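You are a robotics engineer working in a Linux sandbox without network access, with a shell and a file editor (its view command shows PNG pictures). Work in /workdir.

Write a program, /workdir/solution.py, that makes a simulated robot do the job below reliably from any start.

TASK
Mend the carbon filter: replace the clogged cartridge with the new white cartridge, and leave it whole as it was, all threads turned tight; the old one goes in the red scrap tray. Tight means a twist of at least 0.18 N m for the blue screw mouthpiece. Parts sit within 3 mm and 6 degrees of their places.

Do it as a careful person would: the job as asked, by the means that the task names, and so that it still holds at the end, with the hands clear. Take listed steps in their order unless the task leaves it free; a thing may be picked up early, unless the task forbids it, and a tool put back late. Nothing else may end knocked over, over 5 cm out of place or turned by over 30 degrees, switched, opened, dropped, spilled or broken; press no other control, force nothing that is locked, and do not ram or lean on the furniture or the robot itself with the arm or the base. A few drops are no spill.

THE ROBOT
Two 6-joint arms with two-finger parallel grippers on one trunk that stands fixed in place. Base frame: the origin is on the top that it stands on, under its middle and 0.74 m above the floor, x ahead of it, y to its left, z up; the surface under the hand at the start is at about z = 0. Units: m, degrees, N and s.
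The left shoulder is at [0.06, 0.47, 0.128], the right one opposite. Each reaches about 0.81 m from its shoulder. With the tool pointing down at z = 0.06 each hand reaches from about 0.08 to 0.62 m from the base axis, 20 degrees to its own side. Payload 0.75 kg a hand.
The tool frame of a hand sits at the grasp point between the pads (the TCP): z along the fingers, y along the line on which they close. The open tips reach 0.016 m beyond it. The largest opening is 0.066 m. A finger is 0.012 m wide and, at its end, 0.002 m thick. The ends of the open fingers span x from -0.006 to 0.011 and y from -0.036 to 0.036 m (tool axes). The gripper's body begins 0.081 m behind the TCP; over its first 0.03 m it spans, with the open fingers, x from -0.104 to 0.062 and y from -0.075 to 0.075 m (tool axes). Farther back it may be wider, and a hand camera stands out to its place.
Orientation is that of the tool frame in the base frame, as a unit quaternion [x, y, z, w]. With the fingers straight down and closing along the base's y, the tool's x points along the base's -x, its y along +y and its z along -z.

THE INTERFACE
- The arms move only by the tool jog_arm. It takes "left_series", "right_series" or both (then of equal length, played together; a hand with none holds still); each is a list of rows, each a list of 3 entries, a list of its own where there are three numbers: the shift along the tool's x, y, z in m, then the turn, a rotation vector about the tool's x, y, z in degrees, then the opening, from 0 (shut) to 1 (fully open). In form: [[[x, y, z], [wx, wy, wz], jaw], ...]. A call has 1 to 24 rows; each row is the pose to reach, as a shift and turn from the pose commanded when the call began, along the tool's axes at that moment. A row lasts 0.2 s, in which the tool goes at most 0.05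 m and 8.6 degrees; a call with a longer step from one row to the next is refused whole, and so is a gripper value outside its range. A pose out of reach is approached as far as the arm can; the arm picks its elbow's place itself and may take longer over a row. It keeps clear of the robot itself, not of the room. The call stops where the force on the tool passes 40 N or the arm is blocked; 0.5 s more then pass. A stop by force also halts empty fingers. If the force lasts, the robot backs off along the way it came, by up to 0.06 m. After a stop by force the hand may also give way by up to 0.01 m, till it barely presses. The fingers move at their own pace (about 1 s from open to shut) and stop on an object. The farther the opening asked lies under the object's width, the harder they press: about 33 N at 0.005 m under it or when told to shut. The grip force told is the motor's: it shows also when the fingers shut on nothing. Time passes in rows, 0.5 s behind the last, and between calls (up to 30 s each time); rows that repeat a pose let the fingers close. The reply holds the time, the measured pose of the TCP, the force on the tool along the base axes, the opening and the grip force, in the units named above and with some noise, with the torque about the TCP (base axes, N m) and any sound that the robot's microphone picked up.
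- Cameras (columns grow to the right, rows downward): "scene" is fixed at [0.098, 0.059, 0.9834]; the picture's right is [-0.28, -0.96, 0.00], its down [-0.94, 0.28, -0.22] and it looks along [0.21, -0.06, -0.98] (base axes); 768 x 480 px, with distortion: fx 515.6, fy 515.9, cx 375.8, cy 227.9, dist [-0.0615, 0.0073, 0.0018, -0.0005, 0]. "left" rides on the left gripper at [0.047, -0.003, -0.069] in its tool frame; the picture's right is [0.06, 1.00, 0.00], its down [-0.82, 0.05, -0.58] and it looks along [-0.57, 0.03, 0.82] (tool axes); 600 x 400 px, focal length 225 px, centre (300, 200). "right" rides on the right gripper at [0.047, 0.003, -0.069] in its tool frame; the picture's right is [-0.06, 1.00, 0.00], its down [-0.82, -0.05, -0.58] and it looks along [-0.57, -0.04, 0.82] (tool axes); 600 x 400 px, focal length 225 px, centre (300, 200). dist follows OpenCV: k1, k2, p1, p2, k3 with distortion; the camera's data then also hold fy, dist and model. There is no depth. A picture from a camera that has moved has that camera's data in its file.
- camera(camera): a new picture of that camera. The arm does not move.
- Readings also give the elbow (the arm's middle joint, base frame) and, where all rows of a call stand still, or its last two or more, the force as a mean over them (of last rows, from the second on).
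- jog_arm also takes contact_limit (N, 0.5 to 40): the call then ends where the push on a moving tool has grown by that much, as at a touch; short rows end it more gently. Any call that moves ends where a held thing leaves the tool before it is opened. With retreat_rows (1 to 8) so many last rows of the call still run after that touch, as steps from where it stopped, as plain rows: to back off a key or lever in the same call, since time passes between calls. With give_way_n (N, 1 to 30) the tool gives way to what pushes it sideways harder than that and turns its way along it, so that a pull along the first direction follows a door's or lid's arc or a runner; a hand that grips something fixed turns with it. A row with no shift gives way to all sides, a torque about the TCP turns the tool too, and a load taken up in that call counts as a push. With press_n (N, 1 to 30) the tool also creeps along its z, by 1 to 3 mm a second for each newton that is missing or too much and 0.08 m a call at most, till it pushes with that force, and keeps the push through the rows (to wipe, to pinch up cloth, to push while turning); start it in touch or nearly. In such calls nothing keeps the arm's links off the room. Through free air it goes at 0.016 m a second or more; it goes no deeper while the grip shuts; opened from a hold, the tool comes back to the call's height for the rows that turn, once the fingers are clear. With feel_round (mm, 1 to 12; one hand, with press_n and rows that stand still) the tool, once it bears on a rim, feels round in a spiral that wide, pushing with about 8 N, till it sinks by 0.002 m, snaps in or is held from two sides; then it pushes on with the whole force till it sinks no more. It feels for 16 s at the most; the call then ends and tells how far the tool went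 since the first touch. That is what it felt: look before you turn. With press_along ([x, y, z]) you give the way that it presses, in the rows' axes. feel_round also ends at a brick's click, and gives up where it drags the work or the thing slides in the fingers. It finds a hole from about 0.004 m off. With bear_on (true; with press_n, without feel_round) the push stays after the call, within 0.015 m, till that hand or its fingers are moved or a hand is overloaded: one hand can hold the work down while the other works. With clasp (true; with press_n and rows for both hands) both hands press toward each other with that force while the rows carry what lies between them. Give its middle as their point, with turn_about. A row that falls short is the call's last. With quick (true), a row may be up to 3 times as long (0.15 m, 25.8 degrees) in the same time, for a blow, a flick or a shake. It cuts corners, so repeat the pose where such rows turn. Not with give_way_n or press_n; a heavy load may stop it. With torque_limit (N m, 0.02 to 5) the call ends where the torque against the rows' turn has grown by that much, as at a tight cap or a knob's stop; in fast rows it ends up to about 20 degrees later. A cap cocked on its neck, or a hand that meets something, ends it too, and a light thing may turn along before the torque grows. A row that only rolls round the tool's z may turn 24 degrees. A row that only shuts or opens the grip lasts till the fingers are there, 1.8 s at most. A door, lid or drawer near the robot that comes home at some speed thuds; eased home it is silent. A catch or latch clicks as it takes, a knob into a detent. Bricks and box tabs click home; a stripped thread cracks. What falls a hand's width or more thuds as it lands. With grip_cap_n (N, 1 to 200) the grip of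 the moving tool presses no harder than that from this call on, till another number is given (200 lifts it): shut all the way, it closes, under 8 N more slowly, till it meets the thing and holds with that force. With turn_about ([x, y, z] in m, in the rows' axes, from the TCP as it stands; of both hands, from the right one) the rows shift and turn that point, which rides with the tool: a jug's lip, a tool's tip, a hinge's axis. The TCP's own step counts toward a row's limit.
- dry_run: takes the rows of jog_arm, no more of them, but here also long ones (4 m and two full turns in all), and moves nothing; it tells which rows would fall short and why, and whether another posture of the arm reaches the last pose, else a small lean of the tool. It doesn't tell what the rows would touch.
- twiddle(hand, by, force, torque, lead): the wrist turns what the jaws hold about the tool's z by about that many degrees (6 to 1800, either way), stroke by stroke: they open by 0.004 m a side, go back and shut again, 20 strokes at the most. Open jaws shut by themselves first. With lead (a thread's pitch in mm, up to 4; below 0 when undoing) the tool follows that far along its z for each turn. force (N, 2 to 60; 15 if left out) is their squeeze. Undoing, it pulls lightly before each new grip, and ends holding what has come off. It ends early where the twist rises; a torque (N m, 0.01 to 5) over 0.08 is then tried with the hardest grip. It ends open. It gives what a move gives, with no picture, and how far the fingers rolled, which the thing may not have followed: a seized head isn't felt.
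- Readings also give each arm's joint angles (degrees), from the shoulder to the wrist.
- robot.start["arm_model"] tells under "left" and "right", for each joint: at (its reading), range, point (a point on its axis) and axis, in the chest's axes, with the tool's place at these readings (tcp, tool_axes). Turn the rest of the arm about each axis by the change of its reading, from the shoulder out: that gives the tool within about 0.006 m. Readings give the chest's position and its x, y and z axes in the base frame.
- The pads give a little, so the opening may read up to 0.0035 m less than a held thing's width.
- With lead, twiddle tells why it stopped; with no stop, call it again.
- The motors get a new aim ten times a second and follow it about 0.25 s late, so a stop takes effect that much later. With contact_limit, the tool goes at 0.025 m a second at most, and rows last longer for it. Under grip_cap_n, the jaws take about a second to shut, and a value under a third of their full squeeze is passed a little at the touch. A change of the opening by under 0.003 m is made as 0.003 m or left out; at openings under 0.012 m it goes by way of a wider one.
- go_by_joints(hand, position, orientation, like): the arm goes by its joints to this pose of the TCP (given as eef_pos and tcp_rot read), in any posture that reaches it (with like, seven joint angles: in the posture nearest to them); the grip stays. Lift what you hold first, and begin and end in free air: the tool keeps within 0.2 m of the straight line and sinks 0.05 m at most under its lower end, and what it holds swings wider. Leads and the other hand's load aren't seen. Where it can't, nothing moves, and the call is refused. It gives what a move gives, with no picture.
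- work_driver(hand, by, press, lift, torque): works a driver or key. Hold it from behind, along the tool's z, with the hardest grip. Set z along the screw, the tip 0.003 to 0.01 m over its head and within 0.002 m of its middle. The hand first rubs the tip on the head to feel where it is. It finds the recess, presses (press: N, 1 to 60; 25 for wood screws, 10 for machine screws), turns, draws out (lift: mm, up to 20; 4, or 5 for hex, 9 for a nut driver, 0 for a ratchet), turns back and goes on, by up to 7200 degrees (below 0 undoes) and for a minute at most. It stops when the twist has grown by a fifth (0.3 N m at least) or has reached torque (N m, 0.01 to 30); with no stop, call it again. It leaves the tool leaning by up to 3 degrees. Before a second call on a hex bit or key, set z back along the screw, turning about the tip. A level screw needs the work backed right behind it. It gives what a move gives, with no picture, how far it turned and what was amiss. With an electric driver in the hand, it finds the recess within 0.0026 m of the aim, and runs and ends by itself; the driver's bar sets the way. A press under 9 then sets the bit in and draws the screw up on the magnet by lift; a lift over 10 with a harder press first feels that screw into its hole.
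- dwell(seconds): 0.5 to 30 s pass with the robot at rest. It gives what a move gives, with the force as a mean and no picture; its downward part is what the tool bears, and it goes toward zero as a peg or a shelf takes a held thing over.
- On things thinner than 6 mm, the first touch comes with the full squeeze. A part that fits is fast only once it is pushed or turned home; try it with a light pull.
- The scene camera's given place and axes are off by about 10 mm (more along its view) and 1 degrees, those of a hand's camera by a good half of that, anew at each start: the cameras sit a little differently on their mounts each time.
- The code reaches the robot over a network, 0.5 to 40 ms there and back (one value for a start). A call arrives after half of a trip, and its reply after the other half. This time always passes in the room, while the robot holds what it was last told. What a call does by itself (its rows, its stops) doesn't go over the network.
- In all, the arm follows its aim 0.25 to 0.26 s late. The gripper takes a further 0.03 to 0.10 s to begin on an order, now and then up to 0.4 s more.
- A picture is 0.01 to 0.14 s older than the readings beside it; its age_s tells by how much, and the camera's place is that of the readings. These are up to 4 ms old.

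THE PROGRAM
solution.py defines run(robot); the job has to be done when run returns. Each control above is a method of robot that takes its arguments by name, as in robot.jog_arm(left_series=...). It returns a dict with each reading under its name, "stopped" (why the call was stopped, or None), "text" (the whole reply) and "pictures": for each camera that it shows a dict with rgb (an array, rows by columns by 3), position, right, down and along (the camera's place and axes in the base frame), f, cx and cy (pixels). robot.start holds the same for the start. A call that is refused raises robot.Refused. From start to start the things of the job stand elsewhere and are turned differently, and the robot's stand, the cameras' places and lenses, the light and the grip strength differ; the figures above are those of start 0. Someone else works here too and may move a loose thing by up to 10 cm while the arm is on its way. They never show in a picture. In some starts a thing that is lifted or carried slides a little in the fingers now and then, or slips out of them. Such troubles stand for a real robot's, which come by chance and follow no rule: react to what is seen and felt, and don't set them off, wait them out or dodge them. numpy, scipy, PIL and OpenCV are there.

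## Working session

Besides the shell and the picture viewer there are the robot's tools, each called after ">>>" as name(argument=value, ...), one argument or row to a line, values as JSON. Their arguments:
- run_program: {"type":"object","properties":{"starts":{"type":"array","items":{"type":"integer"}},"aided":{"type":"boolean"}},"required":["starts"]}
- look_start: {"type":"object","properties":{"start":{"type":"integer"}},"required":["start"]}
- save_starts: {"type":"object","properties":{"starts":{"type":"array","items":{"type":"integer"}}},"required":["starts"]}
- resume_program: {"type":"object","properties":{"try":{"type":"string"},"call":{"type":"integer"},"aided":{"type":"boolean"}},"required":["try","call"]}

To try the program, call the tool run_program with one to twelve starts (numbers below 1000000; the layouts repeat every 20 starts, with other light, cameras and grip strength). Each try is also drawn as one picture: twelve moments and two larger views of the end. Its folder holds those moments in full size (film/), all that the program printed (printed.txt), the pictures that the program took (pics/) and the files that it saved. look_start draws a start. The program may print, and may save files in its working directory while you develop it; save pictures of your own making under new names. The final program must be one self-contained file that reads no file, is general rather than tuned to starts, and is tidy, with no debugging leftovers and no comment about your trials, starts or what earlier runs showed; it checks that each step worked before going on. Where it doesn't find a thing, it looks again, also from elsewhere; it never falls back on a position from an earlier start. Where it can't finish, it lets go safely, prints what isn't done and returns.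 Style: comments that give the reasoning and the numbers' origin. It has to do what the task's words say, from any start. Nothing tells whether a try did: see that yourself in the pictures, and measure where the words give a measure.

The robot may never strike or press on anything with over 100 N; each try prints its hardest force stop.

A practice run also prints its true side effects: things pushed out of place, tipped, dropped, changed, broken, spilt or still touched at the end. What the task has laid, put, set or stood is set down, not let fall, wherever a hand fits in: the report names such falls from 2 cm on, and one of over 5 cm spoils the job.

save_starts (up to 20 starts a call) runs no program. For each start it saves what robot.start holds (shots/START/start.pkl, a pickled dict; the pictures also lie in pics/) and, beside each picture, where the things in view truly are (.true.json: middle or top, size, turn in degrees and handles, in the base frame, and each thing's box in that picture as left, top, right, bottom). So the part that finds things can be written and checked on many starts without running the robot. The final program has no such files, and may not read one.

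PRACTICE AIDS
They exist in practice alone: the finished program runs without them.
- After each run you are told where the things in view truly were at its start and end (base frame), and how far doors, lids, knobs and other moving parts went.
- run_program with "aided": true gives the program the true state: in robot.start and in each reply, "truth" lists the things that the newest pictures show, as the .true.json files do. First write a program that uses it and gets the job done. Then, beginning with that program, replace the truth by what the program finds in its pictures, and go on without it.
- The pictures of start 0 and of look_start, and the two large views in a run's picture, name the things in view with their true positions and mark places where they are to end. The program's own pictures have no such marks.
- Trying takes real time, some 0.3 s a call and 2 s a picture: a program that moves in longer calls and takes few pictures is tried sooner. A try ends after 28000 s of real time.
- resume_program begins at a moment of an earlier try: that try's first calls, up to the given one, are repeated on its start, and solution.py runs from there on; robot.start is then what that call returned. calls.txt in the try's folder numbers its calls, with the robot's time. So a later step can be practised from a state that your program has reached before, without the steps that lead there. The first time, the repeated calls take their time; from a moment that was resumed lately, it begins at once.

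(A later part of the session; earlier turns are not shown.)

```bash
cd /workdir && cat src/3_arm.py
```

```text
# ---------------------------------------------------------------- arms

FREE_JOINTS = [0, 1, 3, 4, 5, 6]  # the third of the seven joints is locked
SHOULDER, WRIST_ROLL = np.eye(6)[[1, 5]]
# How far each joint's command must lead before its friction gives, in either direction, and the
# time constant (s) with which the joint creeps after a smaller lead. All are measured.
LEAD_PLUS = np.radians([0.12, 0.75, 0.45, 0.22, 0.3, 0.2])
LEAD_MINUS = np.radians([0.12, 1.4, 0.45, 0.22, 0.3, 0.2])
CREEP_TIME = np.array([15, 30, 9, 18, 10, 15])
STIFFNESS = 120  # N m per radian of the shoulder's lead, from the force readings
HAND_LENGTH = 0.2  # from the wrist to the TCP, by the arm model
ARM_LENGTH = 0.606  # upper arm and forearm, which are about equally long
LEANS = sorted(range(-36, 37, 2), key=abs)


class Arm:
    """One arm, moved in a frame from which the errors of its joint readings are taken out."""

    def __init__(self, robot, name):
        self.robot, self.name = robot, name
        start = robot.start
        model, chest = start['arm_model'][name], np.array(start['chest position'])
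        self.q0 = np.radians(model['at'])[FREE_JOINTS]
        self.points = np.array(model['point'])[FREE_JOINTS] + chest
        self.axes = unit(np.array(model['axis'])[FREE_JOINTS])
        self.p0 = model['tcp'] + chest
        self.R0 = Rotation.from_matrix(np.transpose(model['tool_axes'])).as_matrix()
        self.shoulder = self.points[1]
        self.side = np.sign(self.shoulder[1])
        self.roll_sign = -np.sign(self.axes[5] @ self.R0[:, 2])
        picture = start['pictures'][name]
        p, R = self.camera_pose(picture)
        lens = (picture['f'], picture['cx'], picture['cy'])
        self.mount = self.given_mount = Camera(self.R0.T @ (p - self.p0), self.R0.T @ R, lens)
        self.errors = np.zeros(7)  # of the six joint readings, and of the height
        self.sag = np.zeros(6)  # lead of the command at which no joint creeps
        self.jaw = 1.0
        self.held = None  # the part in the fingers
        self.hold = None  # its bottom and its axis, in the tool frame
        self.read(start)
        self.command = self.q

    @staticmethod
    def camera_pose(picture):
        axes = np.transpose([picture['right'], picture['down'], picture['along']])
        return np.array(picture['position']), Rotation.from_matrix(axes).as_matrix()

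    def forward(self, q):
        """Position, axes and Jacobian of the tool for joint angles q."""
        R, shift, axes, points = np.eye(3), np.zeros(3), [], []
        for axis, point, angle in zip(self.axes, self.points, q - self.q0):
            axes.append(R @ axis)
            points.append(R @ point + shift)
            R = R @ turn(axis * angle)
            shift = points[-1] - R @ point
        p = R @ self.p0 + shift
        return p, R @ self.R0, np.vstack([np.cross(axes, p - points).T, np.transpose(axes)])

    def inverse(self, p, R, q):
        for _ in range(60):
            p1, R1, J = self.forward(q)
            miss = np.r_[p - p1, turn_vector(R @ R1.T)]
            if np.abs(miss).max() < 1e-7:
                break
            step = np.linalg.solve(J.T @ J + 1e-7 * np.eye(6), J.T @ miss)
            q = q + step * min(1, 0.3 / np.abs(step).max())
        return q

    def true_pose(self, q, errors):
        p, R, _ = self.forward(q + errors[:6])
        return p + UP * errors[6], R

    def true_joints(self, p, R, q):
        return self.inverse(p - UP * self.errors[6], R, q + self.errors[:6]) - self.errors[:6]

    def place(self, q):
        self.q = q
        self.p, self.R = self.true_pose(q, self.errors)

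    def read(self, reply):
        self.reply = reply  #DEV
        self.reading = {key[len(self.name) + 1:]: np.array(value) for key, value in reply.items()
                        if key.startswith(self.name + '_')}
        self.opening = float(self.reading['grip_width'])
        R = Rotation.from_quat(self.reading['tcp_rot']).as_matrix()
        guess = np.radians(self.reading['joint angles'])[FREE_JOINTS]
        self.place(self.inverse(self.reading['eef_pos'], R, guess))
        READS.append((self.name, reply['time'], self.q, self.forward(self.q)[2], self.reading, sys._getframe(1).f_code.co_name + '<' + sys._getframe(3).f_code.co_name, self.sag.copy(), self.held is not None))  #DEV

    def picture(self):
        """A new picture; its camera data give the tool's axes with one more digit."""
        reply = self.robot.camera(camera=self.name)
        picture = reply['pictures'][self.name]
        R = self.camera_pose(picture)[1] @ self.given_mount.R.T
        self.place(self.inverse(self.reading['eef_pos'], R, self.q))
        self.shot = reply  #DEV
        return picture

    def look(self):
        view = View(self.picture(), self)
        keep(self, self.shot)  #DEV
        return view

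    def outward(self, p):
        return unit(at(p - self.shoulder, 0))

    def axes_for(self, p, roll=0, lean=0):
        """Tool down with the camera toward the shoulder, its tip leant away from the camera,
        and all that rolled about the vertical. The pads stay upright. Angles in degrees."""
        x = self.outward(p)
        y = np.cross(UP, x)
        return turn(UP * np.radians(roll)) @ turn(-y * np.radians(lean)) @ np.c_[-x, y, -UP]

    def reaches(self, p, R, spare=1.0):
        """Whether the elbow stays bent there, off the wall behind the shoulder, and the arm off
        the robot's trunk, which it meets when swung in by 76 degrees."""
        x, y, z = p - HAND_LENGTH * R[:, 2] - self.shoulder
        stretch = np.linalg.norm([x, y, z]) / ARM_LENGTH
        upper_arm = np.arctan2(z, np.hypot(x, y)) + np.arccos(min(stretch, 1))
        return (stretch < 0.995 - 0.02 * spare and np.degrees(upper_arm) < 97 - 4 * spare
                and np.degrees(np.arctan2(-self.side * y, x)) < 76 - 3 * spare)

    def attitudes(self, p):
        """The ways to hold the hand over p, the plainest first."""
        return (self.axes_for(p, roll * self.side, lean)
                for roll in (0, 30, -30, 60, -60) for lean in LEANS)

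    def easy_axes(self, p):
        """The plainest attitude in which the arm gets to p, or None."""
        return next((R for R in self.attitudes(p) if self.reaches(p, R)), None)

    def upright(self, R):
        """The attitude next to R in which the held part stands upright."""
        return turn(np.cross(R @ self.hold[1], UP)) @ R

    def send(self, rows, command, **limits):
        """One call of jog_arm. Says whether one of the given limits ended it."""
        try:
            reply = self.robot.jog_arm(**{self.name + '_series': rows}, **limits)
        except self.robot.Refused as why:
            raise Retry(f'a move of the {self.name} arm was refused: {why}') from why
        self.read(reply)
        fell_short = any('out of reach' in key for key in reply)
        self.command = self.q if reply['stopped'] or fell_short else command
        READS[-1] += (self.command, self.forward(self.command)[:2])  #DEV
        if reply['stopped'] or fell_short: log('STOP', self.name, reply['stopped'], fell_short, self.p)  #DEV
        if self.held and self.opening < self.held.width - 0.006:
            part, self.held = self.held, None
            raise Lost(part, self.p, 'in the fingers')
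        if reply['stopped'] and not limits:
            raise Retry(f'the {self.name} arm was stopped: {reply["stopped"]}')
        return bool(reply['stopped'])

    def play(self, path):
        """Commands sets of joint angles, one a row, or more where the step is too long for one."""
        rows = []
        for last, q in zip([self.command] + path, path):
            shift, angle = np.linalg.norm((self.forward(q)[2] @ (q - last)).reshape(2, 3), axis=1)
            n = int(max(shift / 0.045, np.degrees(angle) / 8)) + 1
            rows += list(np.linspace(last, q, n + 1)[1:])
        p0, R0, _ = self.forward(self.command)
        self.send([[list(R0.T @ (p - p0)), list(np.degrees(turn_vector(R0.T @ R))), self.jaw]
                   for p, R, _ in map(self.forward, rows)], path[-1])

    def relax(self):
        """Takes the lead out of the command, so that the arm neither creeps nor presses."""
        self.play([self.q + self.sag] * 3)
        if 'mean force' in self.reading:
            # The force reading is the motors' effort, so it tells how much of the shoulder's
            # lead really pushes and how much only makes up for sag.
            lever = self.p - HAND_LENGTH * self.R[:, 2] - self.shoulder
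            effort = np.cross(lever, self.reading['mean force']) @ self.forward(self.q)[2][3:, 1]
            error = self.command[1] - self.q[1] + effort / STIFFNESS - self.sag[1]
            self.sag[1] += 0.7 * error

    def joint_path(self, p, R, step):
        """Joint angles along an arc round the shoulder, on which the reach stays in bounds."""
        swing = np.arcsin(np.cross(self.outward(self.p), self.outward(p))[2])
        guess = self.q.copy()
        guess[0] += swing * self.axes[0, 2]
        guess[5] = np.arctan2(*(R[:2, 1] @ self.axes_for(p)[:2, :2])) * self.roll_sign
        change = self.true_joints(p, R, guess) - self.q
        attitudes = [self.true_pose(self.q + change * k / 8, self.errors)[1] for k in range(9)]
        turned = sum(np.linalg.norm(turn_vector(a.T @ b)) for a, b in zip(attitudes, attitudes[1:]))
        n = int(max(np.linalg.norm(p - self.p) / step, np.degrees(turned) / 5)) + 1
        begin, end = self.p - self.shoulder, turn(-UP * swing) @ (p - self.shoulder)
        path = [self.q]
        for share in np.arange(1, n + 1) / n:
            point = self.shoulder + turn(UP * swing * share) @ (begin + (end - begin) * share)
            attitude = self.true_pose(self.q + change * share, self.errors)[1]
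            path.append(self.true_joints(point, attitude, path[-1]))
        return path[1:]

    def move(self, p, R=None, careful=False):
        """Moves the tool, each joint led by what its friction needs. A careful move goes in
        stages of 9 mm and gives up, at some 5 N, where the tool stays behind; it says whether it
        got through."""
        R = self.easy_axes(p) if R is None else R
        if R is None or not self.reaches(p, R, spare=0):
            raise Retry(f'a place is out of reach of the {self.name} arm')
        start, way = self.q, unit(p - self.p + 1e-9)
        path = self.joint_path(p, R, 0.003 if careful else 0.025)
        goal, lead, commands = start, np.zeros(6), []
        for q in path:
            # A joint is left alone till it is a tenth of a degree behind: it would only jump.
            due = np.abs(q - goal) > np.radians([0.08, 0.12, 0.12, 0.12, 0.12, 0.2])
            lead = np.where(due, np.where(q > goal, LEAD_PLUS, -LEAD_MINUS), lead)
            goal = np.where(due, q, goal)
            commands.append(goal + self.sag + lead)
        rows, through = 3 if careful else 20, True
        for i in range(0, len(path), rows):
            stage = commands[i:i + rows]
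            self.play(stage + stage[-1:])
            behind = (self.true_pose(path[i + len(stage) - 1], self.errors)[0] - self.p) @ way
            if careful and behind > 0.007:
                through = False
                break
        if not careful:
            # What a long move misses by is sag. That of the shoulder is measured in relax.
            went_far = np.abs(goal - start) > np.radians(2)
            self.sag += 0.4 * (1 - SHOULDER) * went_far * (goal - self.q)
        self.relax()
        MOVES.append((self.name, careful, goal - start, goal - self.q, p - self.p, self.sag.copy()))  #DEV
        return through

    def settle(self, p, R, within, point=np.zeros(3)):
        """Brings a point of the tool frame to p. Sliding joints stop a millimetre or two off,
        so the rest is crept, with leads that are too small to make them slide."""
        def miss():
            return np.r_[p - self.p - self.R @ point, turn_vector(R @ self.R.T)]

        for _ in range(3):
            if np.linalg.norm(miss()[:3]) > 0.003 or np.linalg.norm(miss()[3:]) > np.radians(1.2):
                self.move(p - R @ point, R)
        weights = np.array([1, 1, 0.4, 0.03, 0.03, 0.01])
        seconds = 8
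        gain, most = 1 - np.exp(-seconds / CREEP_TIME), 0.75 * LEAD_PLUS
        self.picture()
        e0, n = miss(), 0  #DEV
        for _ in range(14):
            if np.linalg.norm(miss()[:3] * weights[:3]) < within:
                break
            J = weights[:, None] * self.forward(self.q + self.errors[:6])[2] * gain * most
            push = most * lsq_linear(np.r_[J, 3e-5 * np.eye(6)] * 1000,
                                     np.r_[miss() * weights, np.zeros(6)] * 1000, (-1, 1)).x
            before = self.q
            self.play([before + self.sag + push])
            self.read(self.robot.dwell(seconds=seconds - 1.2))
            self.picture()
            self.sag += 0.6 * np.clip(push - (self.q - before) / gain, -most, most)
            CREEP.append((self.name, self.reply['time'], push, self.sag.copy(), before, self.q, miss())); n += 1  #DEV
        self.play([self.q + self.sag])
        log('  settle', n, (e0[:3] * 1000).round(1), (miss()[:3] * 1000).round(1), np.degrees(np.linalg.norm(miss()[3:])).round(2))  #DEV

    def sink(self, depth):
        """Lowers the tool with the shoulder alone. At the shoulder's height that is a vertical
        way, and truer than one on which all joints slide. Gives up at some 5 N."""
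        start, top = self.q, self.p[2]
        lever = -self.forward(start)[2][2, 1]
        for asked in np.arange(0.002, depth + 0.012, 0.002):
            self.play([start + self.sag + SHOULDER * (LEAD_PLUS + asked / lever)] * 2)
            sunk = top - self.p[2]
            if sunk > depth or asked - sunk > 0.009:
                break
        log('  sink', round(depth * 1000, 1), round(asked * 1000, 1), round(sunk * 1000, 1))  #DEV
        self.relax()

    def bear_down(self, newtons):
        """Leads the shoulder so far that it follows what gives way, and presses that much more."""
        levers = -self.forward(self.q)[2][2]
        self.play([self.command + SHOULDER * LEAD_PLUS + newtons * levers / STIFFNESS])

    def roll(self, degrees, **limits):
        """Turns the wrist alone, counter-clockwise from above. Says if a limit ended it."""
        n = int(abs(degrees) / 23) + 1
        rows = [[[0, 0, 0], [0, 0, -degrees * k / n], self.jaw] for k in range(1, n + 1)]
        command = self.command + WRIST_ROLL * np.radians(degrees) * self.roll_sign
        return self.send(rows + rows[-1:], command, **limits)

    def roll_to(self, degrees):
        self.roll(degrees - np.degrees(self.command[5] + self.errors[5]) * self.roll_sign)

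    def grip(self, opening):
        self.jaw = min(1.0, opening / FULL_OPENING)
        self.play([self.command])
```

```bash
cd /workdir && cat src/4_bench.py
```

```text
# ---------------------------------------------------------------- the bench

# A sighting's least quality where the part is expected, and where the whole board is searched.
SEEN, FOUND = 0.55, 0.7
TRAVEL_HEIGHT = 0.18  # of the empty hand: its tips pass 0.017 over the loose mouthpiece
CARRY_HEIGHT = ROD_TIP + 0.017  # of a carried part's bottom


class Calibration:
    """The errors of the arms' readings and the filter's place, from many views of the filter.

    Its foot and its mouthpiece lie on one vertical at known heights. That fixes the tilt and
    height of each hand, and views from several sides fix the rest."""

    # How far each unknown may be off, after the task's figures: six joints, the height, and
    # what the fit to the fingers has left of the camera's shift and turn.
    SPREAD = np.r_[np.radians([1.5] * 3 + [2.5] * 3), 0.002, [0.0003] * 3, np.radians([0.15] * 3)]
    # Outward and sideways from the filter, height, roll and lean of the hand.
    POSES = [(-0.03, 0, 0.2, 0, 0), (-0.05, 0, 0.23, 0, 0), (-0.03, 0.04, 0.18, 0, 0),
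             (-0.07, 0, 0.19, 0, 20), (-0.09, 0, 0.15, 0, 0), (-0.03, -0.04, 0.18, 0, 0),
             (-0.005, 0, 0.172, -70, 0), (-0.005, 0, 0.172, 70, 0), (0, 0, 0.165, 0, 0)]

    def __init__(self, arms, foot):
        self.guess = self.foot = foot
        self.mounts = {arm: arm.mount for arm in arms}
        self.x = np.zeros(2 + len(arms) * len(self.SPREAD))
        self.circles = []

    def unpack(self, x):
        errors = x[2:].reshape(len(self.mounts), -1) * self.SPREAD
        models = {arm: (e[:7], Camera(mount.p + e[7:10], turn(e[10:]) @ mount.R, mount.lens))
                  for (arm, mount), e in zip(self.mounts.items(), errors)}
        return self.guess + at(x * 0.02, 0), models

    def misfit(self, x):
        foot, models = self.unpack(x)
        residuals = [x]
        for view, circles in self.circles:
            errors, mount = models[view.arm]
            p, R = view.arm.true_pose(view.q, errors)
            camera = Camera(p + R @ mount.p, R @ mount.R, mount.lens)
            residuals += [0.45 * soft(camera.off_circle(points, at(foot, z), radius) / 0.6)
                          for z, radius, points in circles]
        return np.concatenate(residuals)

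    def add(self, view):
        """Takes in a view. Says whether the filter was seen in it."""
        first = all(other.arm is not view.arm for other, _ in self.circles)
        # In an arm's first view, its errors are still all there.
        grid = ((0.04, 0.002, (-0.012, -0.006, 0, 0.006, 0.012)) if first
                else (0.012, 0.001, (-0.004, 0, 0.004)))
        circles = []
        for part, z in ((FOOT, BOARD), (MOUTHPIECE, TIGHT_SEAT)):
            base = view.search(part, square(at(self.foot, z), *grid))
            seen = view.fit(part, base, height=0.01, tilt=3 if first else 1)
            log('   cal', view.arm.name, part.name, round(seen.quality, 2), mm(seen.base - at(self.foot, z)))  #DEV
            if seen.quality > 0.45:
                # The mouthpiece's ribbed skirt helps to find it, but is too rough to measure by.
                circles += [(z + ring.z, ring.radius, points) for ring, points
                            in zip(part.rings, seen.edges) if part is FOOT or ring.radius < 0.01]
        if circles:
            self.circles.append((view, circles))
            self.x = least_squares(self.misfit, self.x, max_nfev=5).x
            self.foot, models = self.unpack(self.x)
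            for arm, model in models.items():
                arm.errors, arm.mount = model
                arm.place(arm.q)
        return len(circles) > 1


def hand_points(opening):
    """Points on the underside of the hand, in the tool frame, after the task's figures."""
    body = [(x, y, -0.081) for x in np.linspace(-0.104, 0.062, 9)
            for y in np.linspace(-0.075, 0.075, 9)]
    camera = [(x, y, -0.06) for x in (0.04, 0.07) for y in (-0.02, 0, 0.02)]
    # A finger grows from its tip by 0.42 a unit of height outward, and by 0.3 to either side.
    fingers = [(x * (0.008 + 0.3 * up), y * (opening / 2 + 0.003 + 0.42 * up), 0.016 - up)
               for up in np.linspace(0, 0.09, 10) for x in (-1, 0, 1) for y in (-1, 1)]
    return np.array(body + camera + fingers)


class Bench:
    """Where things are, and how the hands get about among them."""

    def __init__(self, robot):
        self.arms = [Arm(robot, 'left'), Arm(robot, 'right')]
        self.foot = self.tray = None
        self.places = {}  # the middle of each part's bottom
        self.spots = np.zeros((0, 3))  # bare board to stand a part on
        self.reserved = {}  # spots that are kept free for a part
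        self.easel = np.inf  # x at which the leaflet's easel stands on the board

    def on_rod(self, base):
        return apart(base, self.foot) < 0.015

    def in_tray(self, base):
        return apart(base, self.tray) < 0.035

    def nearest_arm(self, p):
        return min(self.arms, key=lambda arm: apart(p, arm.shoulder))

    def home(self, arm):
        """Parks an arm on its own side, clear of the other one and of the easel."""
        rest = arm.shoulder + [0.32, -0.14 * arm.side, 0.12]
        if apart(arm.p, rest) > 0.03:
            self.rise(arm)
            arm.move(rest)

    @staticmethod
    def safe_height(arm):
        return CARRY_HEIGHT + np.linalg.norm(arm.hold[0]) if arm.held else TRAVEL_HEIGHT

    def rise(self, arm, z=None, careful=False):
        """Straight up; the hand keeps its attitude if the arm's reach allows it."""
        p = at(arm.p, z or self.safe_height(arm))
        if arm.p[2] < p[2] - 0.008:
            arm.move(p, arm.R if arm.reaches(p, arm.R, spare=0) else None, careful)

    def travel(self, arm, p, R=None):
        """Up, over all things and down to p, with the other arm out of the way."""
        self.home(self.arms[arm is self.arms[0]])
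        if apart(arm.p, p) > 0.015:
            self.rise(arm)
            over = at(p, self.safe_height(arm))
            if p[2] < over[2] - 0.005:
                arm.move(over, R if R is not None and arm.reaches(over, R) else None)
        arm.move(p, R)

    def sweep(self, arm, azimuth):
        """Views along a line from the shoulder, swung in by azimuth degrees from straight ahead."""
        way = turn(UP * np.radians(-azimuth * arm.side))[:, 0]
        views = []
        for out in (0.22, 0.32, 0.44):
            p = at(arm.shoulder + out * way, 0.25)
            self.travel(arm, p)
            views.append(arm.look())
        return views

    def survey(self):
        """Finds the filter, calibrates the arms on it, and maps what else is there."""
        for arm in self.arms:
            arm.mount, share = fit_mount(arm.robot.start['pictures'][arm.name], arm.given_mount)
            self.home(arm)
            other, other_share = fit_mount(arm.picture(), arm.given_mount)
            log('mount', share, other_share, mm(other.p - arm.mount.p))  #DEV
            if other_share > share:
                arm.mount = other
        views = []
        for azimuth in (55, 35, 68):
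            for arm in self.arms:
                views += self.sweep(arm, azimuth)
            # Till the arms are calibrated, things seem up to 0.015 too high or low.
            seen = max((view.find(FOOT, self.visible(view, FOOT, BOARD + dz, 0.003), height=0.01)
                        for view in views[-6:] for dz in (-0.012, 0, 0.012)),
                       key=lambda seen: len(seen.edges[0]))
            log('foot', seen.base, seen.quality, len(seen.edges[0]))  #DEV
            if len(seen.edges[0]) > 30:
                break
        else:
            raise Retry('the filter was not found')
        views += self.calibrate(at(seen.base, BOARD))
        for view in views:
            view.place()
        self.map_board(views)
        self.tray, share = max((view.find_tray() for view in views), key=lambda found: found[1])
        if share < 0.3:
            raise Retry('the scrap tray was not found')
        self.places = {part: at(self.foot, part.seat)
                       for part in (MOUTHPIECE, DOME, SCREEN, CLOGGED)}
        seen = max((self.search_board(view, WHITE) for view in views[:12]),
                   key=lambda seen: seen.quality)
        self.places[WHITE] = at(seen.base, BOARD)
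        log('survey', self.foot, 'tray', self.tray, round(share, 2), 'white', seen.base, round(seen.quality, 2), 'easel', self.easel, len(self.spots))  #DEV
        if seen.quality < FOUND and not self.look_for(WHITE):
            raise Retry('the white cartridge was not found')

    def calibrate(self, foot):
        calibration, views = Calibration(self.arms, foot), []
        # The nearer arm sees the filter best. It comes last, as it then stays to work.
        for arm in sorted(self.arms, key=lambda arm: -apart(foot, arm.shoulder)):
            good = 0
            for out, aside, z, roll, lean in calibration.POSES:
                foot, way = calibration.foot, arm.outward(calibration.foot)
                out -= max(0, apart(foot, arm.shoulder) - 0.54)  # as far as the arm reaches upright
                p = at(foot + out * way + aside * np.cross(UP, way), z)
                R = arm.axes_for(p, roll, lean)
                if arm.reaches(p, R, spare=0.5):
                    self.home(self.arms[arm is self.arms[0]])
                    arm.move(p, R)
                    views.append(arm.look())
                    good += calibration.add(views[-1])
            log('cal', arm.name, good, np.degrees(arm.errors[:6]).round(2), mm(arm.errors[6]), calibration.foot, calibration.misfit(calibration.x)[28:].std())  #DEV
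            if good < 2:
                raise Retry(f'the {arm.name} hand did not get a clear view of the filter')
        self.foot = calibration.foot
        return views

    def map_board(self, views):
        """Bare board is what any view shows about as green as the board round the filter."""
        step = 0.005
        cells = square(self.foot, 0.35, step)
        cells = cells.reshape(int(np.sqrt(len(cells))), -1, 3)
        bare, distance = np.zeros(cells.shape[:2], bool), apart(cells, self.foot)
        for arm in self.arms:
            colours = np.array([view.colours(cells) for view in views if view.arm is arm])
            board = np.nanmedian(colours[:, (distance > 0.08) & (distance < 0.13)])
            bare |= (colours > board - 0.6).any(0)
        framed = np.pad(bare, 1).astype(np.uint8)
        room = step * cv2.distanceTransform(framed, cv2.DIST_L2, 5)[1:-1, 1:-1]
        self.spots = cells[::2, ::2][room[::2, ::2] > 0.042]
        offsets = cells - self.foot
        covered = ~bare & (offsets[..., 0] > 0.09) & (np.abs(offsets[..., 1]) < 0.1)
        if covered.any():
            self.easel = np.median(cells[covered.argmax(0), 0, 0][covered.any(0)])
        cv2.imwrite('bare.png', cv2.resize(bare[::-1, ::-1] * np.uint8(120) + (room[::-1, ::-1] > 0.042) * np.uint8(120), None, fx=2, fy=2))  #DEV

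    @staticmethod
    def visible(view, part, z, step):
        """The places at height z at which a view would show a part."""
        bases = view.ground(z, step).reshape(-1, 3)
        return bases[view.shows(bases + UP * part.height)]

    def search_board(self, view, part):
        bases = self.visible(view, part, BOARD, 0.002)
        free = (apart(bases, self.foot) > FOOT.radius + 0.01) & (bases[:, 0] < self.easel)
        free &= apart(bases, self.tray) > TRAY_SIZE.max() / 2
        for other, place in self.places.items():
            # The parts' tops are much alike, so the line of sight through one is ruled out too.
            twin = view.on_plane(view.pixels(place + UP * other.height), UP * (BOARD + part.height))
            free &= (np.minimum(apart(bases, place), apart(bases, twin)) > 0.025) | (other is part)
        return view.find(part, bases[free], height=0.003)

    def look_for(self, part):
        """Searches the board for a part, from ever farther round the place where it last was."""
        rounds = [(0, 1, TRAVEL_HEIGHT), (0.1, 5, 0.22), (0.22, 8, 0.25)]
        for radius, count, z in rounds:
            for angle in np.arange(count) * 2 * np.pi / count:
                p = at(self.places[part] + radius * turn(UP * angle)[:, 0], z)
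                arm = self.nearest_arm(p)
                if p[0] < self.easel - 0.04 and arm.easy_axes(p) is not None:
                    self.travel(arm, p)
                    seen = self.search_board(arm.look(), part)
                    log('look_for', part.name, p, seen.base, round(seen.quality, 2))  #DEV
                    if seen.quality > FOUND:
                        self.places[part] = at(seen.base, BOARD)
                        return True
        return False

    def find_foot(self, view, must_show=True):
        """Measures the filter's place anew; it stands loose and may have been shifted."""
        seen = view.find(FOOT, square(self.foot, 0.008, 0.001))
        # What stands on the foot hides up to 0.6 of its rim; a wrong place gets 0.25 at most.
        if seen.quality < 0.3:
            seen = view.find(FOOT, self.visible(view, FOOT, BOARD, 0.002))
            if seen.quality < 0.4:
                if must_show:
                    raise Retry('the filter is not to be seen')
                return
        shift = at(seen.base - self.foot, 0)
        log('  foot', mm(shift), round(seen.quality, 2), len(seen.edges[0]))  #DEV
        self.places = {part: place + shift * self.on_rod(place)
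                       for part, place in self.places.items()}
        self.foot = self.foot + shift
        if np.linalg.norm(shift) > 0.012:
            raise Retry('the filter has been moved')

    def clearance(self, part, base, R, roomy):
        """The gap between the hand that takes a part at base and everything else. Roomy counts
        the foot's nozzle, which stands out to 0.075, and the tray's corners on all sides."""
        points = base + UP * part.grasp + hand_points(part.opening) @ R.T
        things = [(place, other.radius, place[2] + other.height)
                  for other, place in self.places.items() if other is not part]
        things += [(self.foot, 0.075 if roomy else FOOT.radius, DOME.seat),
                   (self.foot, 0.005, ROD_TIP),
                   (self.tray, (np.linalg.norm if roomy else np.mean)(TRAY_SIZE) / 2, TRAY_RIM)]
        gaps = [np.maximum(apart(points, middle) - radius, points[:, 2] - top).min()
                for middle, radius, top in things if apart(middle, base) > 0.035]
        # The easel leans back by 0.73 a unit of height; a little less is counted on.
        return min(gaps + [(self.easel + 0.65 * points[:, 2] - points[:, 0]).min()])

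    def top(self, part, base):
        """The height that the fingertips must clear to get round a part."""
        return max(base[2] + part.height, ROD_TIP * self.on_rod(base))

    def attitude(self, arm, part, base, lean, spare=1):
        """How a hand with that lean can take or leave a part at base, or None. With a spare
        under 1 it may come closer to the end of its reach and to other things."""
        on_rod = self.on_rod(base)
        spare = 1 if on_rod else spare
        highest = max(self.top(part, base) + 0.03, (CARRY_HEIGHT if on_rod else 0.04) + part.grasp)
        roomy = spare >= 1
        for roll in (0,) if on_rod else sorted(range(-90, 91, 30 if roomy else 10), key=abs):
            R = arm.axes_for(base, roll, lean)
            if (all(arm.reaches(at(base, z), R, spare) for z in (base[2] + part.grasp, highest))
                    and self.clearance(part, base, R, roomy) > (0.008 if roomy else 0.005)):
                # The hand must also get there at the height at which it travels.
                return R if arm.easy_axes(at(base, TRAVEL_HEIGHT + 0.02)) is not None else None
        return None

    def plan(self, part, source, target, spare):
        """The arm, and its attitudes at both ends, that carries a part upright; or None.

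        At the rod the lean is kept small, so that the camera still sees the foot."""
        most = 14 if self.on_rod(source) or self.on_rod(target) else 30
        for lean in (lean for lean in LEANS if abs(lean) <= most):
            for arm in sorted(self.arms, key=lambda arm: apart(source, arm.shoulder)):
                there = self.attitude(arm, part, target, lean, spare)
                here = None if there is None else self.attitude(arm, part, source, lean, spare)
                if here is not None:
                    return arm, here, there
        return None

    def free_spots(self, part):
        """Where a part may be stood, the handiest first: near the filter, away from the easel."""
        free = (apart(self.spots, self.foot) > 0.125) & (apart(self.spots, self.tray) > 0.11)
        for other, place in [*self.places.items(), *self.reserved.items()]:
            free &= (apart(self.spots, place) > 0.095) | (other is part)
        spots, shoulder = self.spots[free], self.nearest_arm(self.foot).shoulder
        cost = (apart(spots, self.foot) + 0.3 * apart(spots, shoulder)
                + 0.5 * np.maximum(0, spots[:, 0] - self.foot[0]))
        return spots[np.argsort(cost)]
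```

```bash
cd /workdir && cat src/5_job.py
```

```text
# ---------------------------------------------------------------- the job

ON_ROD, IN_TRAY, ASIDE, IN_THE_WAY = 'on the rod', 'in the scrap tray', 'aside', 'in the way'
TRIES = 6
STROKE = 240  # degrees; the wrist rolls 175 each way


class Job(Bench):
    def __init__(self, robot):
        super().__init__(robot)
        self.missing = None  # a part that has to be looked for
        self.tight_height = None  # of the mouthpiece at first, as the hand camera measures it

    # ------------------------------------------------------------ carrying

    @staticmethod
    def in_hand(view, must_show=False):
        """Bottom and axis of the held part in the tool frame; it may have slid in the fingers."""
        arm, (p, R) = view.arm, view.tool
        base, axis = p + R @ arm.hold[0], R @ arm.hold[1]
        seen = view.fit(arm.held, base, axis, height=0.0015, tilt=1)
        if seen.quality < 0.8:
            # A rim is lost, as the white one is over the steel foot; the rest doesn't fix a tilt.
            seen = view.fit(arm.held, base, axis)
        q0 = seen.quality  #DEV
        # Between the pads it can tilt about the closing line, and slide across and along them:
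        # by up to 36 mm, where nothing of it is left in its place.
        most_tilt, most_slide = (6, 14) if seen.quality > 0.3 else (24, 36)
        slides = np.mgrid[-6:7, -1:2, -most_slide:9].reshape(3, -1).T / 1000
        shifts = slides @ np.array([R[:, 0], R[:, 1], axis])

        def tilted(angle):
            tilt = turn(R[:, 1] * np.radians(angle))
            guess = view.search(arm.held, p + tilt @ (base - p) + shifts, tilt @ axis)
            return view.fit(arm.held, guess, tilt @ axis, height=0.005, tilt=3)

        angles = sorted(range(-most_tilt, most_tilt + 1, 6), key=abs)
        slid = max(map(tilted, angles), key=lambda seen: seen.quality)
        has_slid = slid.quality > max(seen.quality + 0.2, SEEN)
        if has_slid or seen.quality > 0.4:
            seen = slid if has_slid else seen
            base, axis = seen.base, seen.axis
        elif must_show:
            raise Retry(f'the {arm.held.name} is not to be seen in the fingers')
        hold = R.T @ (base - p), R.T @ axis
        log('  hand', arm.held.name, round(q0, 2), round(slid.quality, 2), 'SLID' * int(has_slid), mm(hold[0] - arm.hold[0]), np.degrees(hold[1] - arm.hold[1]).round(1))  #DEV
        if has_slid or np.linalg.norm(hold[0] - arm.hold[0]) > 0.0015:
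            arm.hold = hold
        return hold

    def check_place(self, arm, part):
        """Looks whether a part stands where it was thought to, and takes its exact place."""
        view, base = arm.look(), self.places[part]
        if self.on_rod(base):
            self.find_foot(view)
        else:
            seen = view.find(part, square(base, 0.014, 0.001), height=0.002)
            log('  place', part.name, mm(seen.base - base), round(seen.quality, 2))  #DEV
            # Fingers close to it hide much of it; then it is enough that the place is the same.
            if seen.quality < (0.4 if apart(seen.base, base) < 0.002 else SEEN):
                raise Lost(part, base, 'where it was')
            self.places[part] = at(seen.base, BOARD)
        return self.places[part]

    def grasp(self, arm, part, R):
        """Closes the fingers on a part, and measures how it sits in them."""
        base = self.places[part]
        hover = self.top(part, base) + 0.03
        arm.grip(FULL_OPENING)
        self.travel(arm, at(base, hover), R)
        base = self.check_place(arm, part)
        arm.grip(part.opening)
        arm.settle(at(base, hover), R, within=0.0015)
        if not arm.move(base + UP * part.grasp, R, careful=True):
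            raise Retry(f'the fingers do not get round the {part.name}')
        if not self.on_rod(base):  # from this low, too little of the foot shows
            base = self.check_place(arm, part)
        arm.settle(base + UP * part.grasp, R, within=0.001)
        arm.grip(0)
        arm.held = part
        arm.relax()
        seen = arm.look().find(part, square(at(arm.p, base[2]), 0.005, 0.001, (-0.002, 0, 0.002)))
        log('  held', part.name, arm.opening, round(seen.quality, 2), mm(seen.base - base), mm(arm.p - base))  #DEV
        arm.hold = arm.R.T @ ((seen.base if seen.quality > SEEN else base) - arm.p), arm.R.T @ UP

    def lift(self, arm, R):
        part = arm.held
        base = self.places[part]
        way = (CARRY_HEIGHT if self.on_rod(base) else 0.04) - base[2]
        free = arm.move(at(base, arm.p[2] + way), R, careful=True)
        view = arm.look()
        threaded = part is MOUTHPIECE and self.on_rod(base)
        if free and threaded:  # the whole filter is light enough to come along
            places = square(self.foot, 0.004, 0.001, np.arange(0, 0.021, 0.005))
            seen = view.find(FOOT, places, height=0.005)
            log('  lifted foot', mm(seen.base - self.foot), round(seen.quality, 2))  #DEV
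            free = seen.base[2] < BOARD + 0.008
        if not free:
            self.lower(arm, base, R)
            raise (Stuck if threaded else Retry)(f'the {part.name} does not come up')
        bottom = self.in_hand(view, must_show=True)[0]
        if not self.on_rod(base) and np.linalg.norm(bottom) > part.grasp + 0.012:
            self.lower(arm, base, R)
            raise Retry(f'the {part.name} has slid to the fingertips')

    def lower(self, arm, base, R):
        """Lowers the held part till it rests at base, and only then lets go of it."""
        part, on_rod = arm.held, self.on_rod(base)
        bottom = self.in_hand(arm.look())[0]
        R = R if on_rod else arm.upright(R)
        moves = []
        for press in (0.002, 0.005, 0.005, 0.008):
            moves.append(arm.move(base - R @ bottom - UP * press, R, careful=True))
            bottom = self.in_hand(arm.look())[0]
            gap = (arm.p + arm.R @ bottom - base)[2]
            log('  lower', part.name, mm(arm.p + arm.R @ bottom - base))  #DEV
            if gap < 0.002:
                break
            if gap > 0.008 and on_rod:
                # It has caught on the rod: up a little, and down again from the very middle.
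                log('CAUGHT', part.name, gap)  #DEV
                arm.move(arm.p + UP * 0.004, R, careful=True)
                arm.settle(at(self.foot, base[2] + gap + 0.003), R, 0.0003, bottom)
                arm.sink(0.007)
        # What the board has stopped four times running rests on it, whatever the picture says.
        if gap > 0.006 and (on_rod or any(moves)):
            raise Retry(f'the {part.name} does not go down')
        arm.held, self.places[part] = None, base
        self.let_go(arm, part)

    def let_go(self, arm, part):
        arm.grip(max(part.opening, arm.opening))
        self.rise(arm, self.top(part, self.places[part]) + 0.03, careful=True)
        arm.grip(FULL_OPENING)

    def set_down(self, arm, base, R):
        part = arm.held
        if self.in_tray(base):
            self.travel(arm, at(base, self.safe_height(arm)))
            base = self.tray = self.check_tray(arm.look())
        R = arm.upright(R)
        self.travel(arm, base + UP * 0.035 - R @ arm.hold[0], R)
        self.lower(arm, base, R)
        if not self.in_tray(base):
            self.check_place(arm, part)
        elif not self.tray_is_filled():
            raise Lost(part, base, IN_TRAY)

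    def tray_is_filled(self):
        """Whether something of a cartridge's size, 13 cm² end on, hides the tray's red floor."""
        arm = self.nearest_arm(self.tray)
        self.travel(arm, at(self.tray, TRAVEL_HEIGHT))
        view = arm.look()
        self.tray = self.check_tray(view)
        step = 0.002
        hidden = np.sum(view.colours(square(self.tray, 0.034, step)) > -5) * step ** 2
        log('  filled', round(hidden * 1e4, 1))  #DEV
        return hidden > 0.0005

    def check_tray(self, view):
        tray, share = view.find_tray()
        log('  tray', mm(tray - self.tray) if share else None, round(share, 2))  #DEV
        if share > 0.7 and apart(tray, self.tray) < 0.03:
            return tray
        if share > 0.2 and apart(tray, self.tray) > 0.03:
            self.tray = tray
            raise Retry('the scrap tray has been moved')
        return self.tray

    def thread_on(self, arm, R):
        """Puts the held part on the rod. Its hole catches the tip from about 2 mm off."""
        part = arm.held

        def hole(from_above=False):
            view = arm.look()
            self.find_foot(view, must_show=from_above)  # lower down, the held part may hide it
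            bottom, axis = self.in_hand(view, must_show=True)
            return bottom + part.hole * axis

        # Should the tip be missed, the next aims lie round the first.
        for nudge in np.array([[0, 0, 0], [1, 0, 0], [-1, 0, 0], [0, 1, 0], [0, -1, 0]]) * 0.0013:
            upright = arm.upright(R)
            self.travel(arm, at(self.foot, CARRY_HEIGHT) - upright @ arm.hold[0], upright)
            point, upright = hole(from_above=True), arm.upright(R)
            arm.settle(at(self.foot, CARRY_HEIGHT + part.hole), upright, 0.0015, point)
            arm.move(at(self.foot, ROD_TIP + 0.006) - upright @ point, upright, careful=True)
            for _ in range(3):
                point = hole()
                aim = at(self.foot + R @ nudge, ROD_TIP + 0.004)
                if apart(arm.p + arm.R @ point, aim) < 0.0005:
                    break
                arm.settle(aim, upright, 0.0003, point)
            truth('aim', self, arm, part)  #DEV
            arm.sink((arm.p + arm.R @ point)[2] - ROD_TIP + 0.006)
            point = hole()
            log('  entered', part.name, mm(arm.p + arm.R @ point - at(self.foot, ROD_TIP)))  #DEV
            if (arm.p + arm.R @ point)[2] < ROD_TIP - 0.003:
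                return self.lower(arm, at(self.foot, part.seat), upright)
            print(f'The {part.name} missed the rod.')
            arm.move(at(self.foot, CARRY_HEIGHT) - upright @ arm.hold[0], upright, careful=True)
        raise Retry(f'the {part.name} does not go on the rod')

    def where(self, part):
        base = self.places[part]
        if self.on_rod(base):
            return ON_ROD
        if self.in_tray(base):
            return IN_TRAY
        return ASIDE if apart(base, self.foot) > 0.11 else IN_THE_WAY

    def next_leg(self, part, goal):
        """Target, arm and attitudes for a part's next move. Where no arm reaches both ends, the
        part is stood between them for the other arm. A nearly straight arm follows its commands
        badly, so ways with reach to spare come first, and cramped ones last."""
        source = self.places[part]
        target = {ON_ROD: at(self.foot, part.seat), IN_TRAY: self.tray}.get(goal)
        for spare, direct in ((2, 1), (1, 1), (2, 0), (1, 0), (0.5, 1), (0.5, 0)):
            if (direct and target is None) or not self.plan(part, source, source, spare):
                continue
            for spot in [target] if direct else self.free_spots(part):
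                plan = self.plan(part, source, spot, spare)
                if plan and (direct or target is None or self.plan(part, spot, target, spare)):
                    return (spot, *plan)
        raise Trouble(f'no arm can bring the {part.name} {goal}')

    def clear_hand(self, arm):
        """After a failed step: stands a held part on a free spot, or opens and draws back."""
        part = arm.held
        if part is None:
            arm.relax()
            # Low fingers open only as far as they must, so as to sweep nothing aside.
            arm.grip(min(arm.opening + 0.012, FULL_OPENING))
            self.rise(arm, careful=True)
            return arm.grip(FULL_OPENING)
        self.rise(arm, careful=True)
        lean = -np.degrees(np.arcsin(arm.hold[1][0]))
        for spare in (2, 1):
            for spot in self.free_spots(part):
                R = self.attitude(arm, part, spot, lean, spare)
                if R is not None:
                    return self.set_down(arm, spot, R)
        raise Trouble(f'there is no room to put the {part.name} down')

    def persist(self, step, *arguments):
        """Runs a step, and starts it anew with empty hands where it fails."""
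        for attempt in range(TRIES):
            try:
                for arm in self.arms * (attempt > 0):
                    self.clear_hand(arm)
                return step(*arguments)
            except (Retry, ValueError) as why:  # the latter from a fit to a useless picture
                print(f'Starting a step anew: {why}.')
                log('RETRY', why, [(arm.reply['time'], arm.p) for arm in self.arms])  #DEV
                reason = why
                if isinstance(why, Lost):
                    self.missing = why.part
                    self.places[why.part] = at(why.place, BOARD)
        raise Trouble(f'after {TRIES} tries {reason}')

    def see_dome(self, view):
        """Looks for the dome on its seat, and hanging cocked on a tip that has missed its hole.
        The stack inside lets it tilt by up to 20 degrees."""
        def hanging(tilt):
            R = turn(np.radians(tilt))
            bases = at(self.foot, ROD_TIP) + square(-UP * DOME.hole, 0.021, 0.0015) @ R.T
            return view.fit(DOME, view.search(DOME, bases, R[:, 2]), R[:, 2], height=0.002, tilt=3)

        self.find_foot(view)
        seated = view.fit(DOME, at(self.foot, DOME.seat))
        seen = max([seated, *map(hanging, square(0, 14, 7))], key=lambda seen: seen.quality)  #DEV
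        log('  dome', mm(seen.base - self.foot), np.degrees(seen.axis[:2]).round(1), round(seen.quality, 2))  #DEV
        truth('dome', self, view.arm, DOME)  #DEV
        return seen  #DEV
        return max([seated, *map(hanging, square(0, 14, 7))], key=lambda seen: seen.quality)

    def recover_dome(self):
        """Says whether the dome has dropped over the rod. If it hangs cocked there, the hand
        takes it tilted as it is, straightens it and stands it aside."""
        arm = self.nearest_arm(self.foot)
        self.travel(arm, at(self.foot, TRAVEL_HEIGHT))
        seen = self.see_dome(arm.look())
        if seen.quality < SEEN or seen.base[2] < DOME.seat + 0.007:
            self.places[DOME] = at(self.foot, DOME.seat)
            return seen.quality >= SEEN
        hover, tilt = seen.base + (DOME.height + 0.03) * seen.axis, turn(np.cross(UP, seen.axis))
        attitudes = [R for R in arm.attitudes(self.foot) if arm.reaches(hover, tilt @ R)
                     and arm.reaches(at(self.foot, CARRY_HEIGHT + DOME.grasp), R)]
        if not attitudes:
            raise Retry('the cocked dome is out of reach')
        R = min(attitudes, key=lambda R: round(R[2, 2], 1))  # little lean, then little roll
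        arm.settle(hover, tilt @ R, within=0.0015)
        seen = self.see_dome(arm.look())
        if not arm.move(seen.base + DOME.grasp * seen.axis, tilt @ R, careful=True):
            raise Retry('the fingers do not get round the cocked dome')
        arm.grip(0)
        arm.held, arm.hold = DOME, (arm.R.T @ (seen.base - arm.p), arm.R.T @ seen.axis)
        arm.relax()
        self.in_hand(arm.look())
        R = arm.upright(R)
        arm.move(at(self.foot, seen.base[2] + 0.008) - R @ arm.hold[0], R, careful=True)
        self.clear_hand(arm)
        return True

    def recover(self, part):
        """Finds a part that has been moved or has slipped out of the fingers."""
        if part is DOME and apart(self.places[part], self.foot) < 0.04 and self.recover_dome():
            return
        if not self.look_for(part):
            # If it is not in the tray, it has dropped back along the rod; the fingers will tell.
            in_tray = part is CLOGGED and self.tray_is_filled()
            self.places[part] = self.tray if in_tray else at(self.foot, part.seat)

    def bring(self, part, goal):
        """Moves a part to its goal from wherever it is."""
        if self.missing:
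            self.recover(self.missing)
            self.missing = None
        for _ in range(TRIES):
            if self.where(part) == goal != ON_ROD:
                return
            target, arm, here, there = self.next_leg(part, goal)
            log('BRING', part.name, goal, arm.name, self.places[part], target, 't', arm.reply['time'], 'lean', np.degrees(np.arccos(-here[2, 2])).round(), 'roll', [np.degrees(np.arctan2(*(R[:2, 1] @ arm.axes_for(p)[:2, :2]))).round() for R, p in ((here, self.places[part]), (there, target))])  #DEV
            self.grasp(arm, part, here)
            if self.where(part) == goal:
                return self.lower(arm, self.places[part], here)
            self.lift(arm, here)
            if self.on_rod(target):
                return self.thread_on(arm, there)
            self.set_down(arm, target, there)
        raise Trouble(f'the {part.name} does not get {goal}')

    # ------------------------------------------------------------ screwing

    def see_mouthpiece(self, arm):
        view = arm.look()
        places = square(at(self.foot, TIGHT_SEAT), 0.006, 0.001, np.arange(-0.002, 0.0101, 0.001))
        seen = view.find(MOUTHPIECE, places, height=0.005)
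        log('  mouth', mm(seen.base - at(arm.p, 0)), round(seen.quality, 2), mm(arm.p[2]))  #DEV
        truth('screw', self, arm, MOUTHPIECE)  #DEV
        if seen.quality < SEEN:
            raise Retry('the mouthpiece is not on the rod')
        return seen.base

    @staticmethod
    def screw_grasp(base):
        """The pads cover most of the mouthpiece's skirt, and the tips clear the dome by 0.0055."""
        return at(base, min(base[2] + 0.0215, TIGHT_SEAT + 0.025))

    def take_mouthpiece(self):
        """Sets the open fingers round the mouthpiece, with the wrist's axis on the rod's."""
        arm = self.nearest_arm(self.foot)
        arm.grip(FULL_OPENING)
        self.travel(arm, at(self.foot, TRAVEL_HEIGHT))
        self.find_foot(arm.look())
        arm.grip(MOUTHPIECE.opening)
        arm.settle(at(self.foot, TRAVEL_HEIGHT - 0.01), arm.easy_axes(arm.p), within=0.002)
        p = self.screw_grasp(self.see_mouthpiece(arm))
        if not arm.move(p, arm.axes_for(self.foot), careful=True):
            raise Retry('the fingers do not get round the mouthpiece')
        self.centre(arm)
        return arm

    def centre(self, arm):
        """Strokes off the axis would drag the loose filter about."""
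        self.find_foot(arm.look())
        arm.settle(self.screw_grasp(self.see_mouthpiece(arm)), arm.axes_for(self.foot), 0.0004)

    def next_hold(self, arm, way):
        """Opens, rolls back and pinches the mouthpiece for a stroke that way; 1 undoes.

        Returns the height at which the mouthpiece was seen meanwhile."""
        arm.relax()
        arm.grip(MOUTHPIECE.width + 0.011)
        arm.roll_to(0)
        base = self.see_mouthpiece(arm)
        if apart(base, arm.p) > 0.001 or abs(self.screw_grasp(base)[2] - arm.p[2]) > 0.0022:
            self.centre(arm)
        arm.roll_to(-way * STROKE / 2)
        arm.grip(MOUTHPIECE.width - 0.01)
        return base[2]

    @staticmethod
    def stroke(arm, way):
        """A fast stroke; says whether a rising twist cut it short. Without a light push the hand
        would lift the filter by the thread, and that would then turn along."""
        arm.bear_down(0)
        return arm.roll(way * STROKE, torque_limit=0.15)

    def leave_mouthpiece(self, arm):
        arm.relax()
        arm.grip(MOUTHPIECE.opening)
        arm.roll_to(0)
        self.let_go(arm, MOUTHPIECE)

    def unscrew(self):
        """Turns till the mouthpiece no longer rises; its thread lifts it by 0.8 mm a stroke,
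        and by 7.5 mm in all."""
        arm = self.take_mouthpiece()
        heights = [self.next_hold(arm, 1)]
        self.tight_height = self.tight_height or heights[0]
        for _ in range(30):
            if heights[-1] < self.tight_height + 0.0005:
                # Pressed to the board, the filter stays put till the thread gives.
                arm.bear_down(3)
                arm.roll(STROKE / 2)
            else:
                self.stroke(arm, 1)
            heights.append(self.next_hold(arm, 1))
            is_up = heights[-1] > self.tight_height + 0.0065
            if is_up and len(heights) > 2 and heights[-1] < min(heights[-3:]) + 0.0006:
                return self.leave_mouthpiece(arm)
        raise Trouble('the mouthpiece does not come loose')

    def screw_on(self):
        """Turns till the mouthpiece is as low as at first, and tight in two holds running."""
        arm = self.take_mouthpiece()
        was_tight = False
        for _ in range(30):
            left = self.next_hold(arm, -1) - self.tight_height
            # Whole strokes only while the seat is two of them away: a fast one ends too late.
            if left > 0.0018:
                tight = self.stroke(arm, -1)
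                if tight and was_tight:
                    self.leave_mouthpiece(arm)
                    raise Stuck('the mouthpiece jams before it is home')
            else:
                tight = self.feel_home(arm, 3 if was_tight else 6)
                if tight and was_tight:
                    return self.leave_mouthpiece(arm)
            was_tight = tight
        raise Trouble('the mouthpiece does not get tight')

    @staticmethod
    def feel_home(arm, step):
        """One stroke in steps of so many degrees. Says whether the mouthpiece got tight in it.

        The wrist's friction reads as 0.06 N m and the noise is 0.03, so a mean of 0.3 in two
        readings is well over the 0.18 asked for. From the seat on, the twist grows by 0.013 N m
        a degree."""
        for _ in range(STROKE // step):
            arm.roll(-step)
            if arm.reading['torque'][2] > 0.17:
                break
        else:
            return False
        twists = [arm.reading['torque'][2]]
        arm.bear_down(3)  # by its own weight the filter stays put only up to about 0.3 N m
        while len(twists) * step < 48 and np.mean(twists[-2:]) < 0.3:
            arm.roll(-step / 2)
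            twists.append(arm.reading['torque'][2])
        log('  twists', np.array(twists))  #DEV
        return np.mean(twists[-2:]) >= 0.3

    # ------------------------------------------------------------ the whole

    def take_off_mouthpiece(self):
        for _ in range(3):
            self.persist(self.unscrew)
            try:
                return self.persist(self.bring, MOUTHPIECE, ASIDE)
            except Stuck as why:
                print(f'Unscrewing further: {why}.')
        raise Trouble('the mouthpiece does not come off')

    def put_on_mouthpiece(self):
        for _ in range(3):
            self.persist(self.bring, MOUTHPIECE, ON_ROD)
            try:
                return self.persist(self.screw_on)
            except Stuck as why:
                print(f'Setting it on anew: {why}.')
                self.take_off_mouthpiece()
        raise Trouble('the mouthpiece does not go on')

    def prepare(self):
        self.persist(self.survey)
        # Where the white cartridge has to change hands, few spots will do; it gets first pick.
        self.reserved[WHITE] = self.next_leg(WHITE, ON_ROD)[0]

    def steps(self):
        moves = ((DOME, ASIDE), (SCREEN, ASIDE), (CLOGGED, IN_TRAY),
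                 (WHITE, ON_ROD), (SCREEN, ON_ROD), (DOME, ON_ROD))
        return {'find the parts': self.prepare,
                'take the mouthpiece off': self.take_off_mouthpiece,
                **{f'put the {part.name} {goal}': partial(self.persist, self.bring, part, goal)
                   for part, goal in moves},
                'screw the mouthpiece on tight': self.put_on_mouthpiece}


def run(robot):
    job = Job(robot)
    to_do = job.steps()
    try:
        for name, step in list(to_do.items()):
            step()
            del to_do[name]
        print('The filter is mended.')
    except Trouble as why:
        print(f'Stopped: {why}. Not done: {"; ".join(to_do)}.')
    finally:  #DEV
        dump()  #DEV
    for arm in job.arms:
        try:
            job.persist(job.clear_hand, arm)
            job.persist(job.home, arm)
        except Trouble as why:
            print(f'The {arm.name} arm is not parked: {why}.')
```

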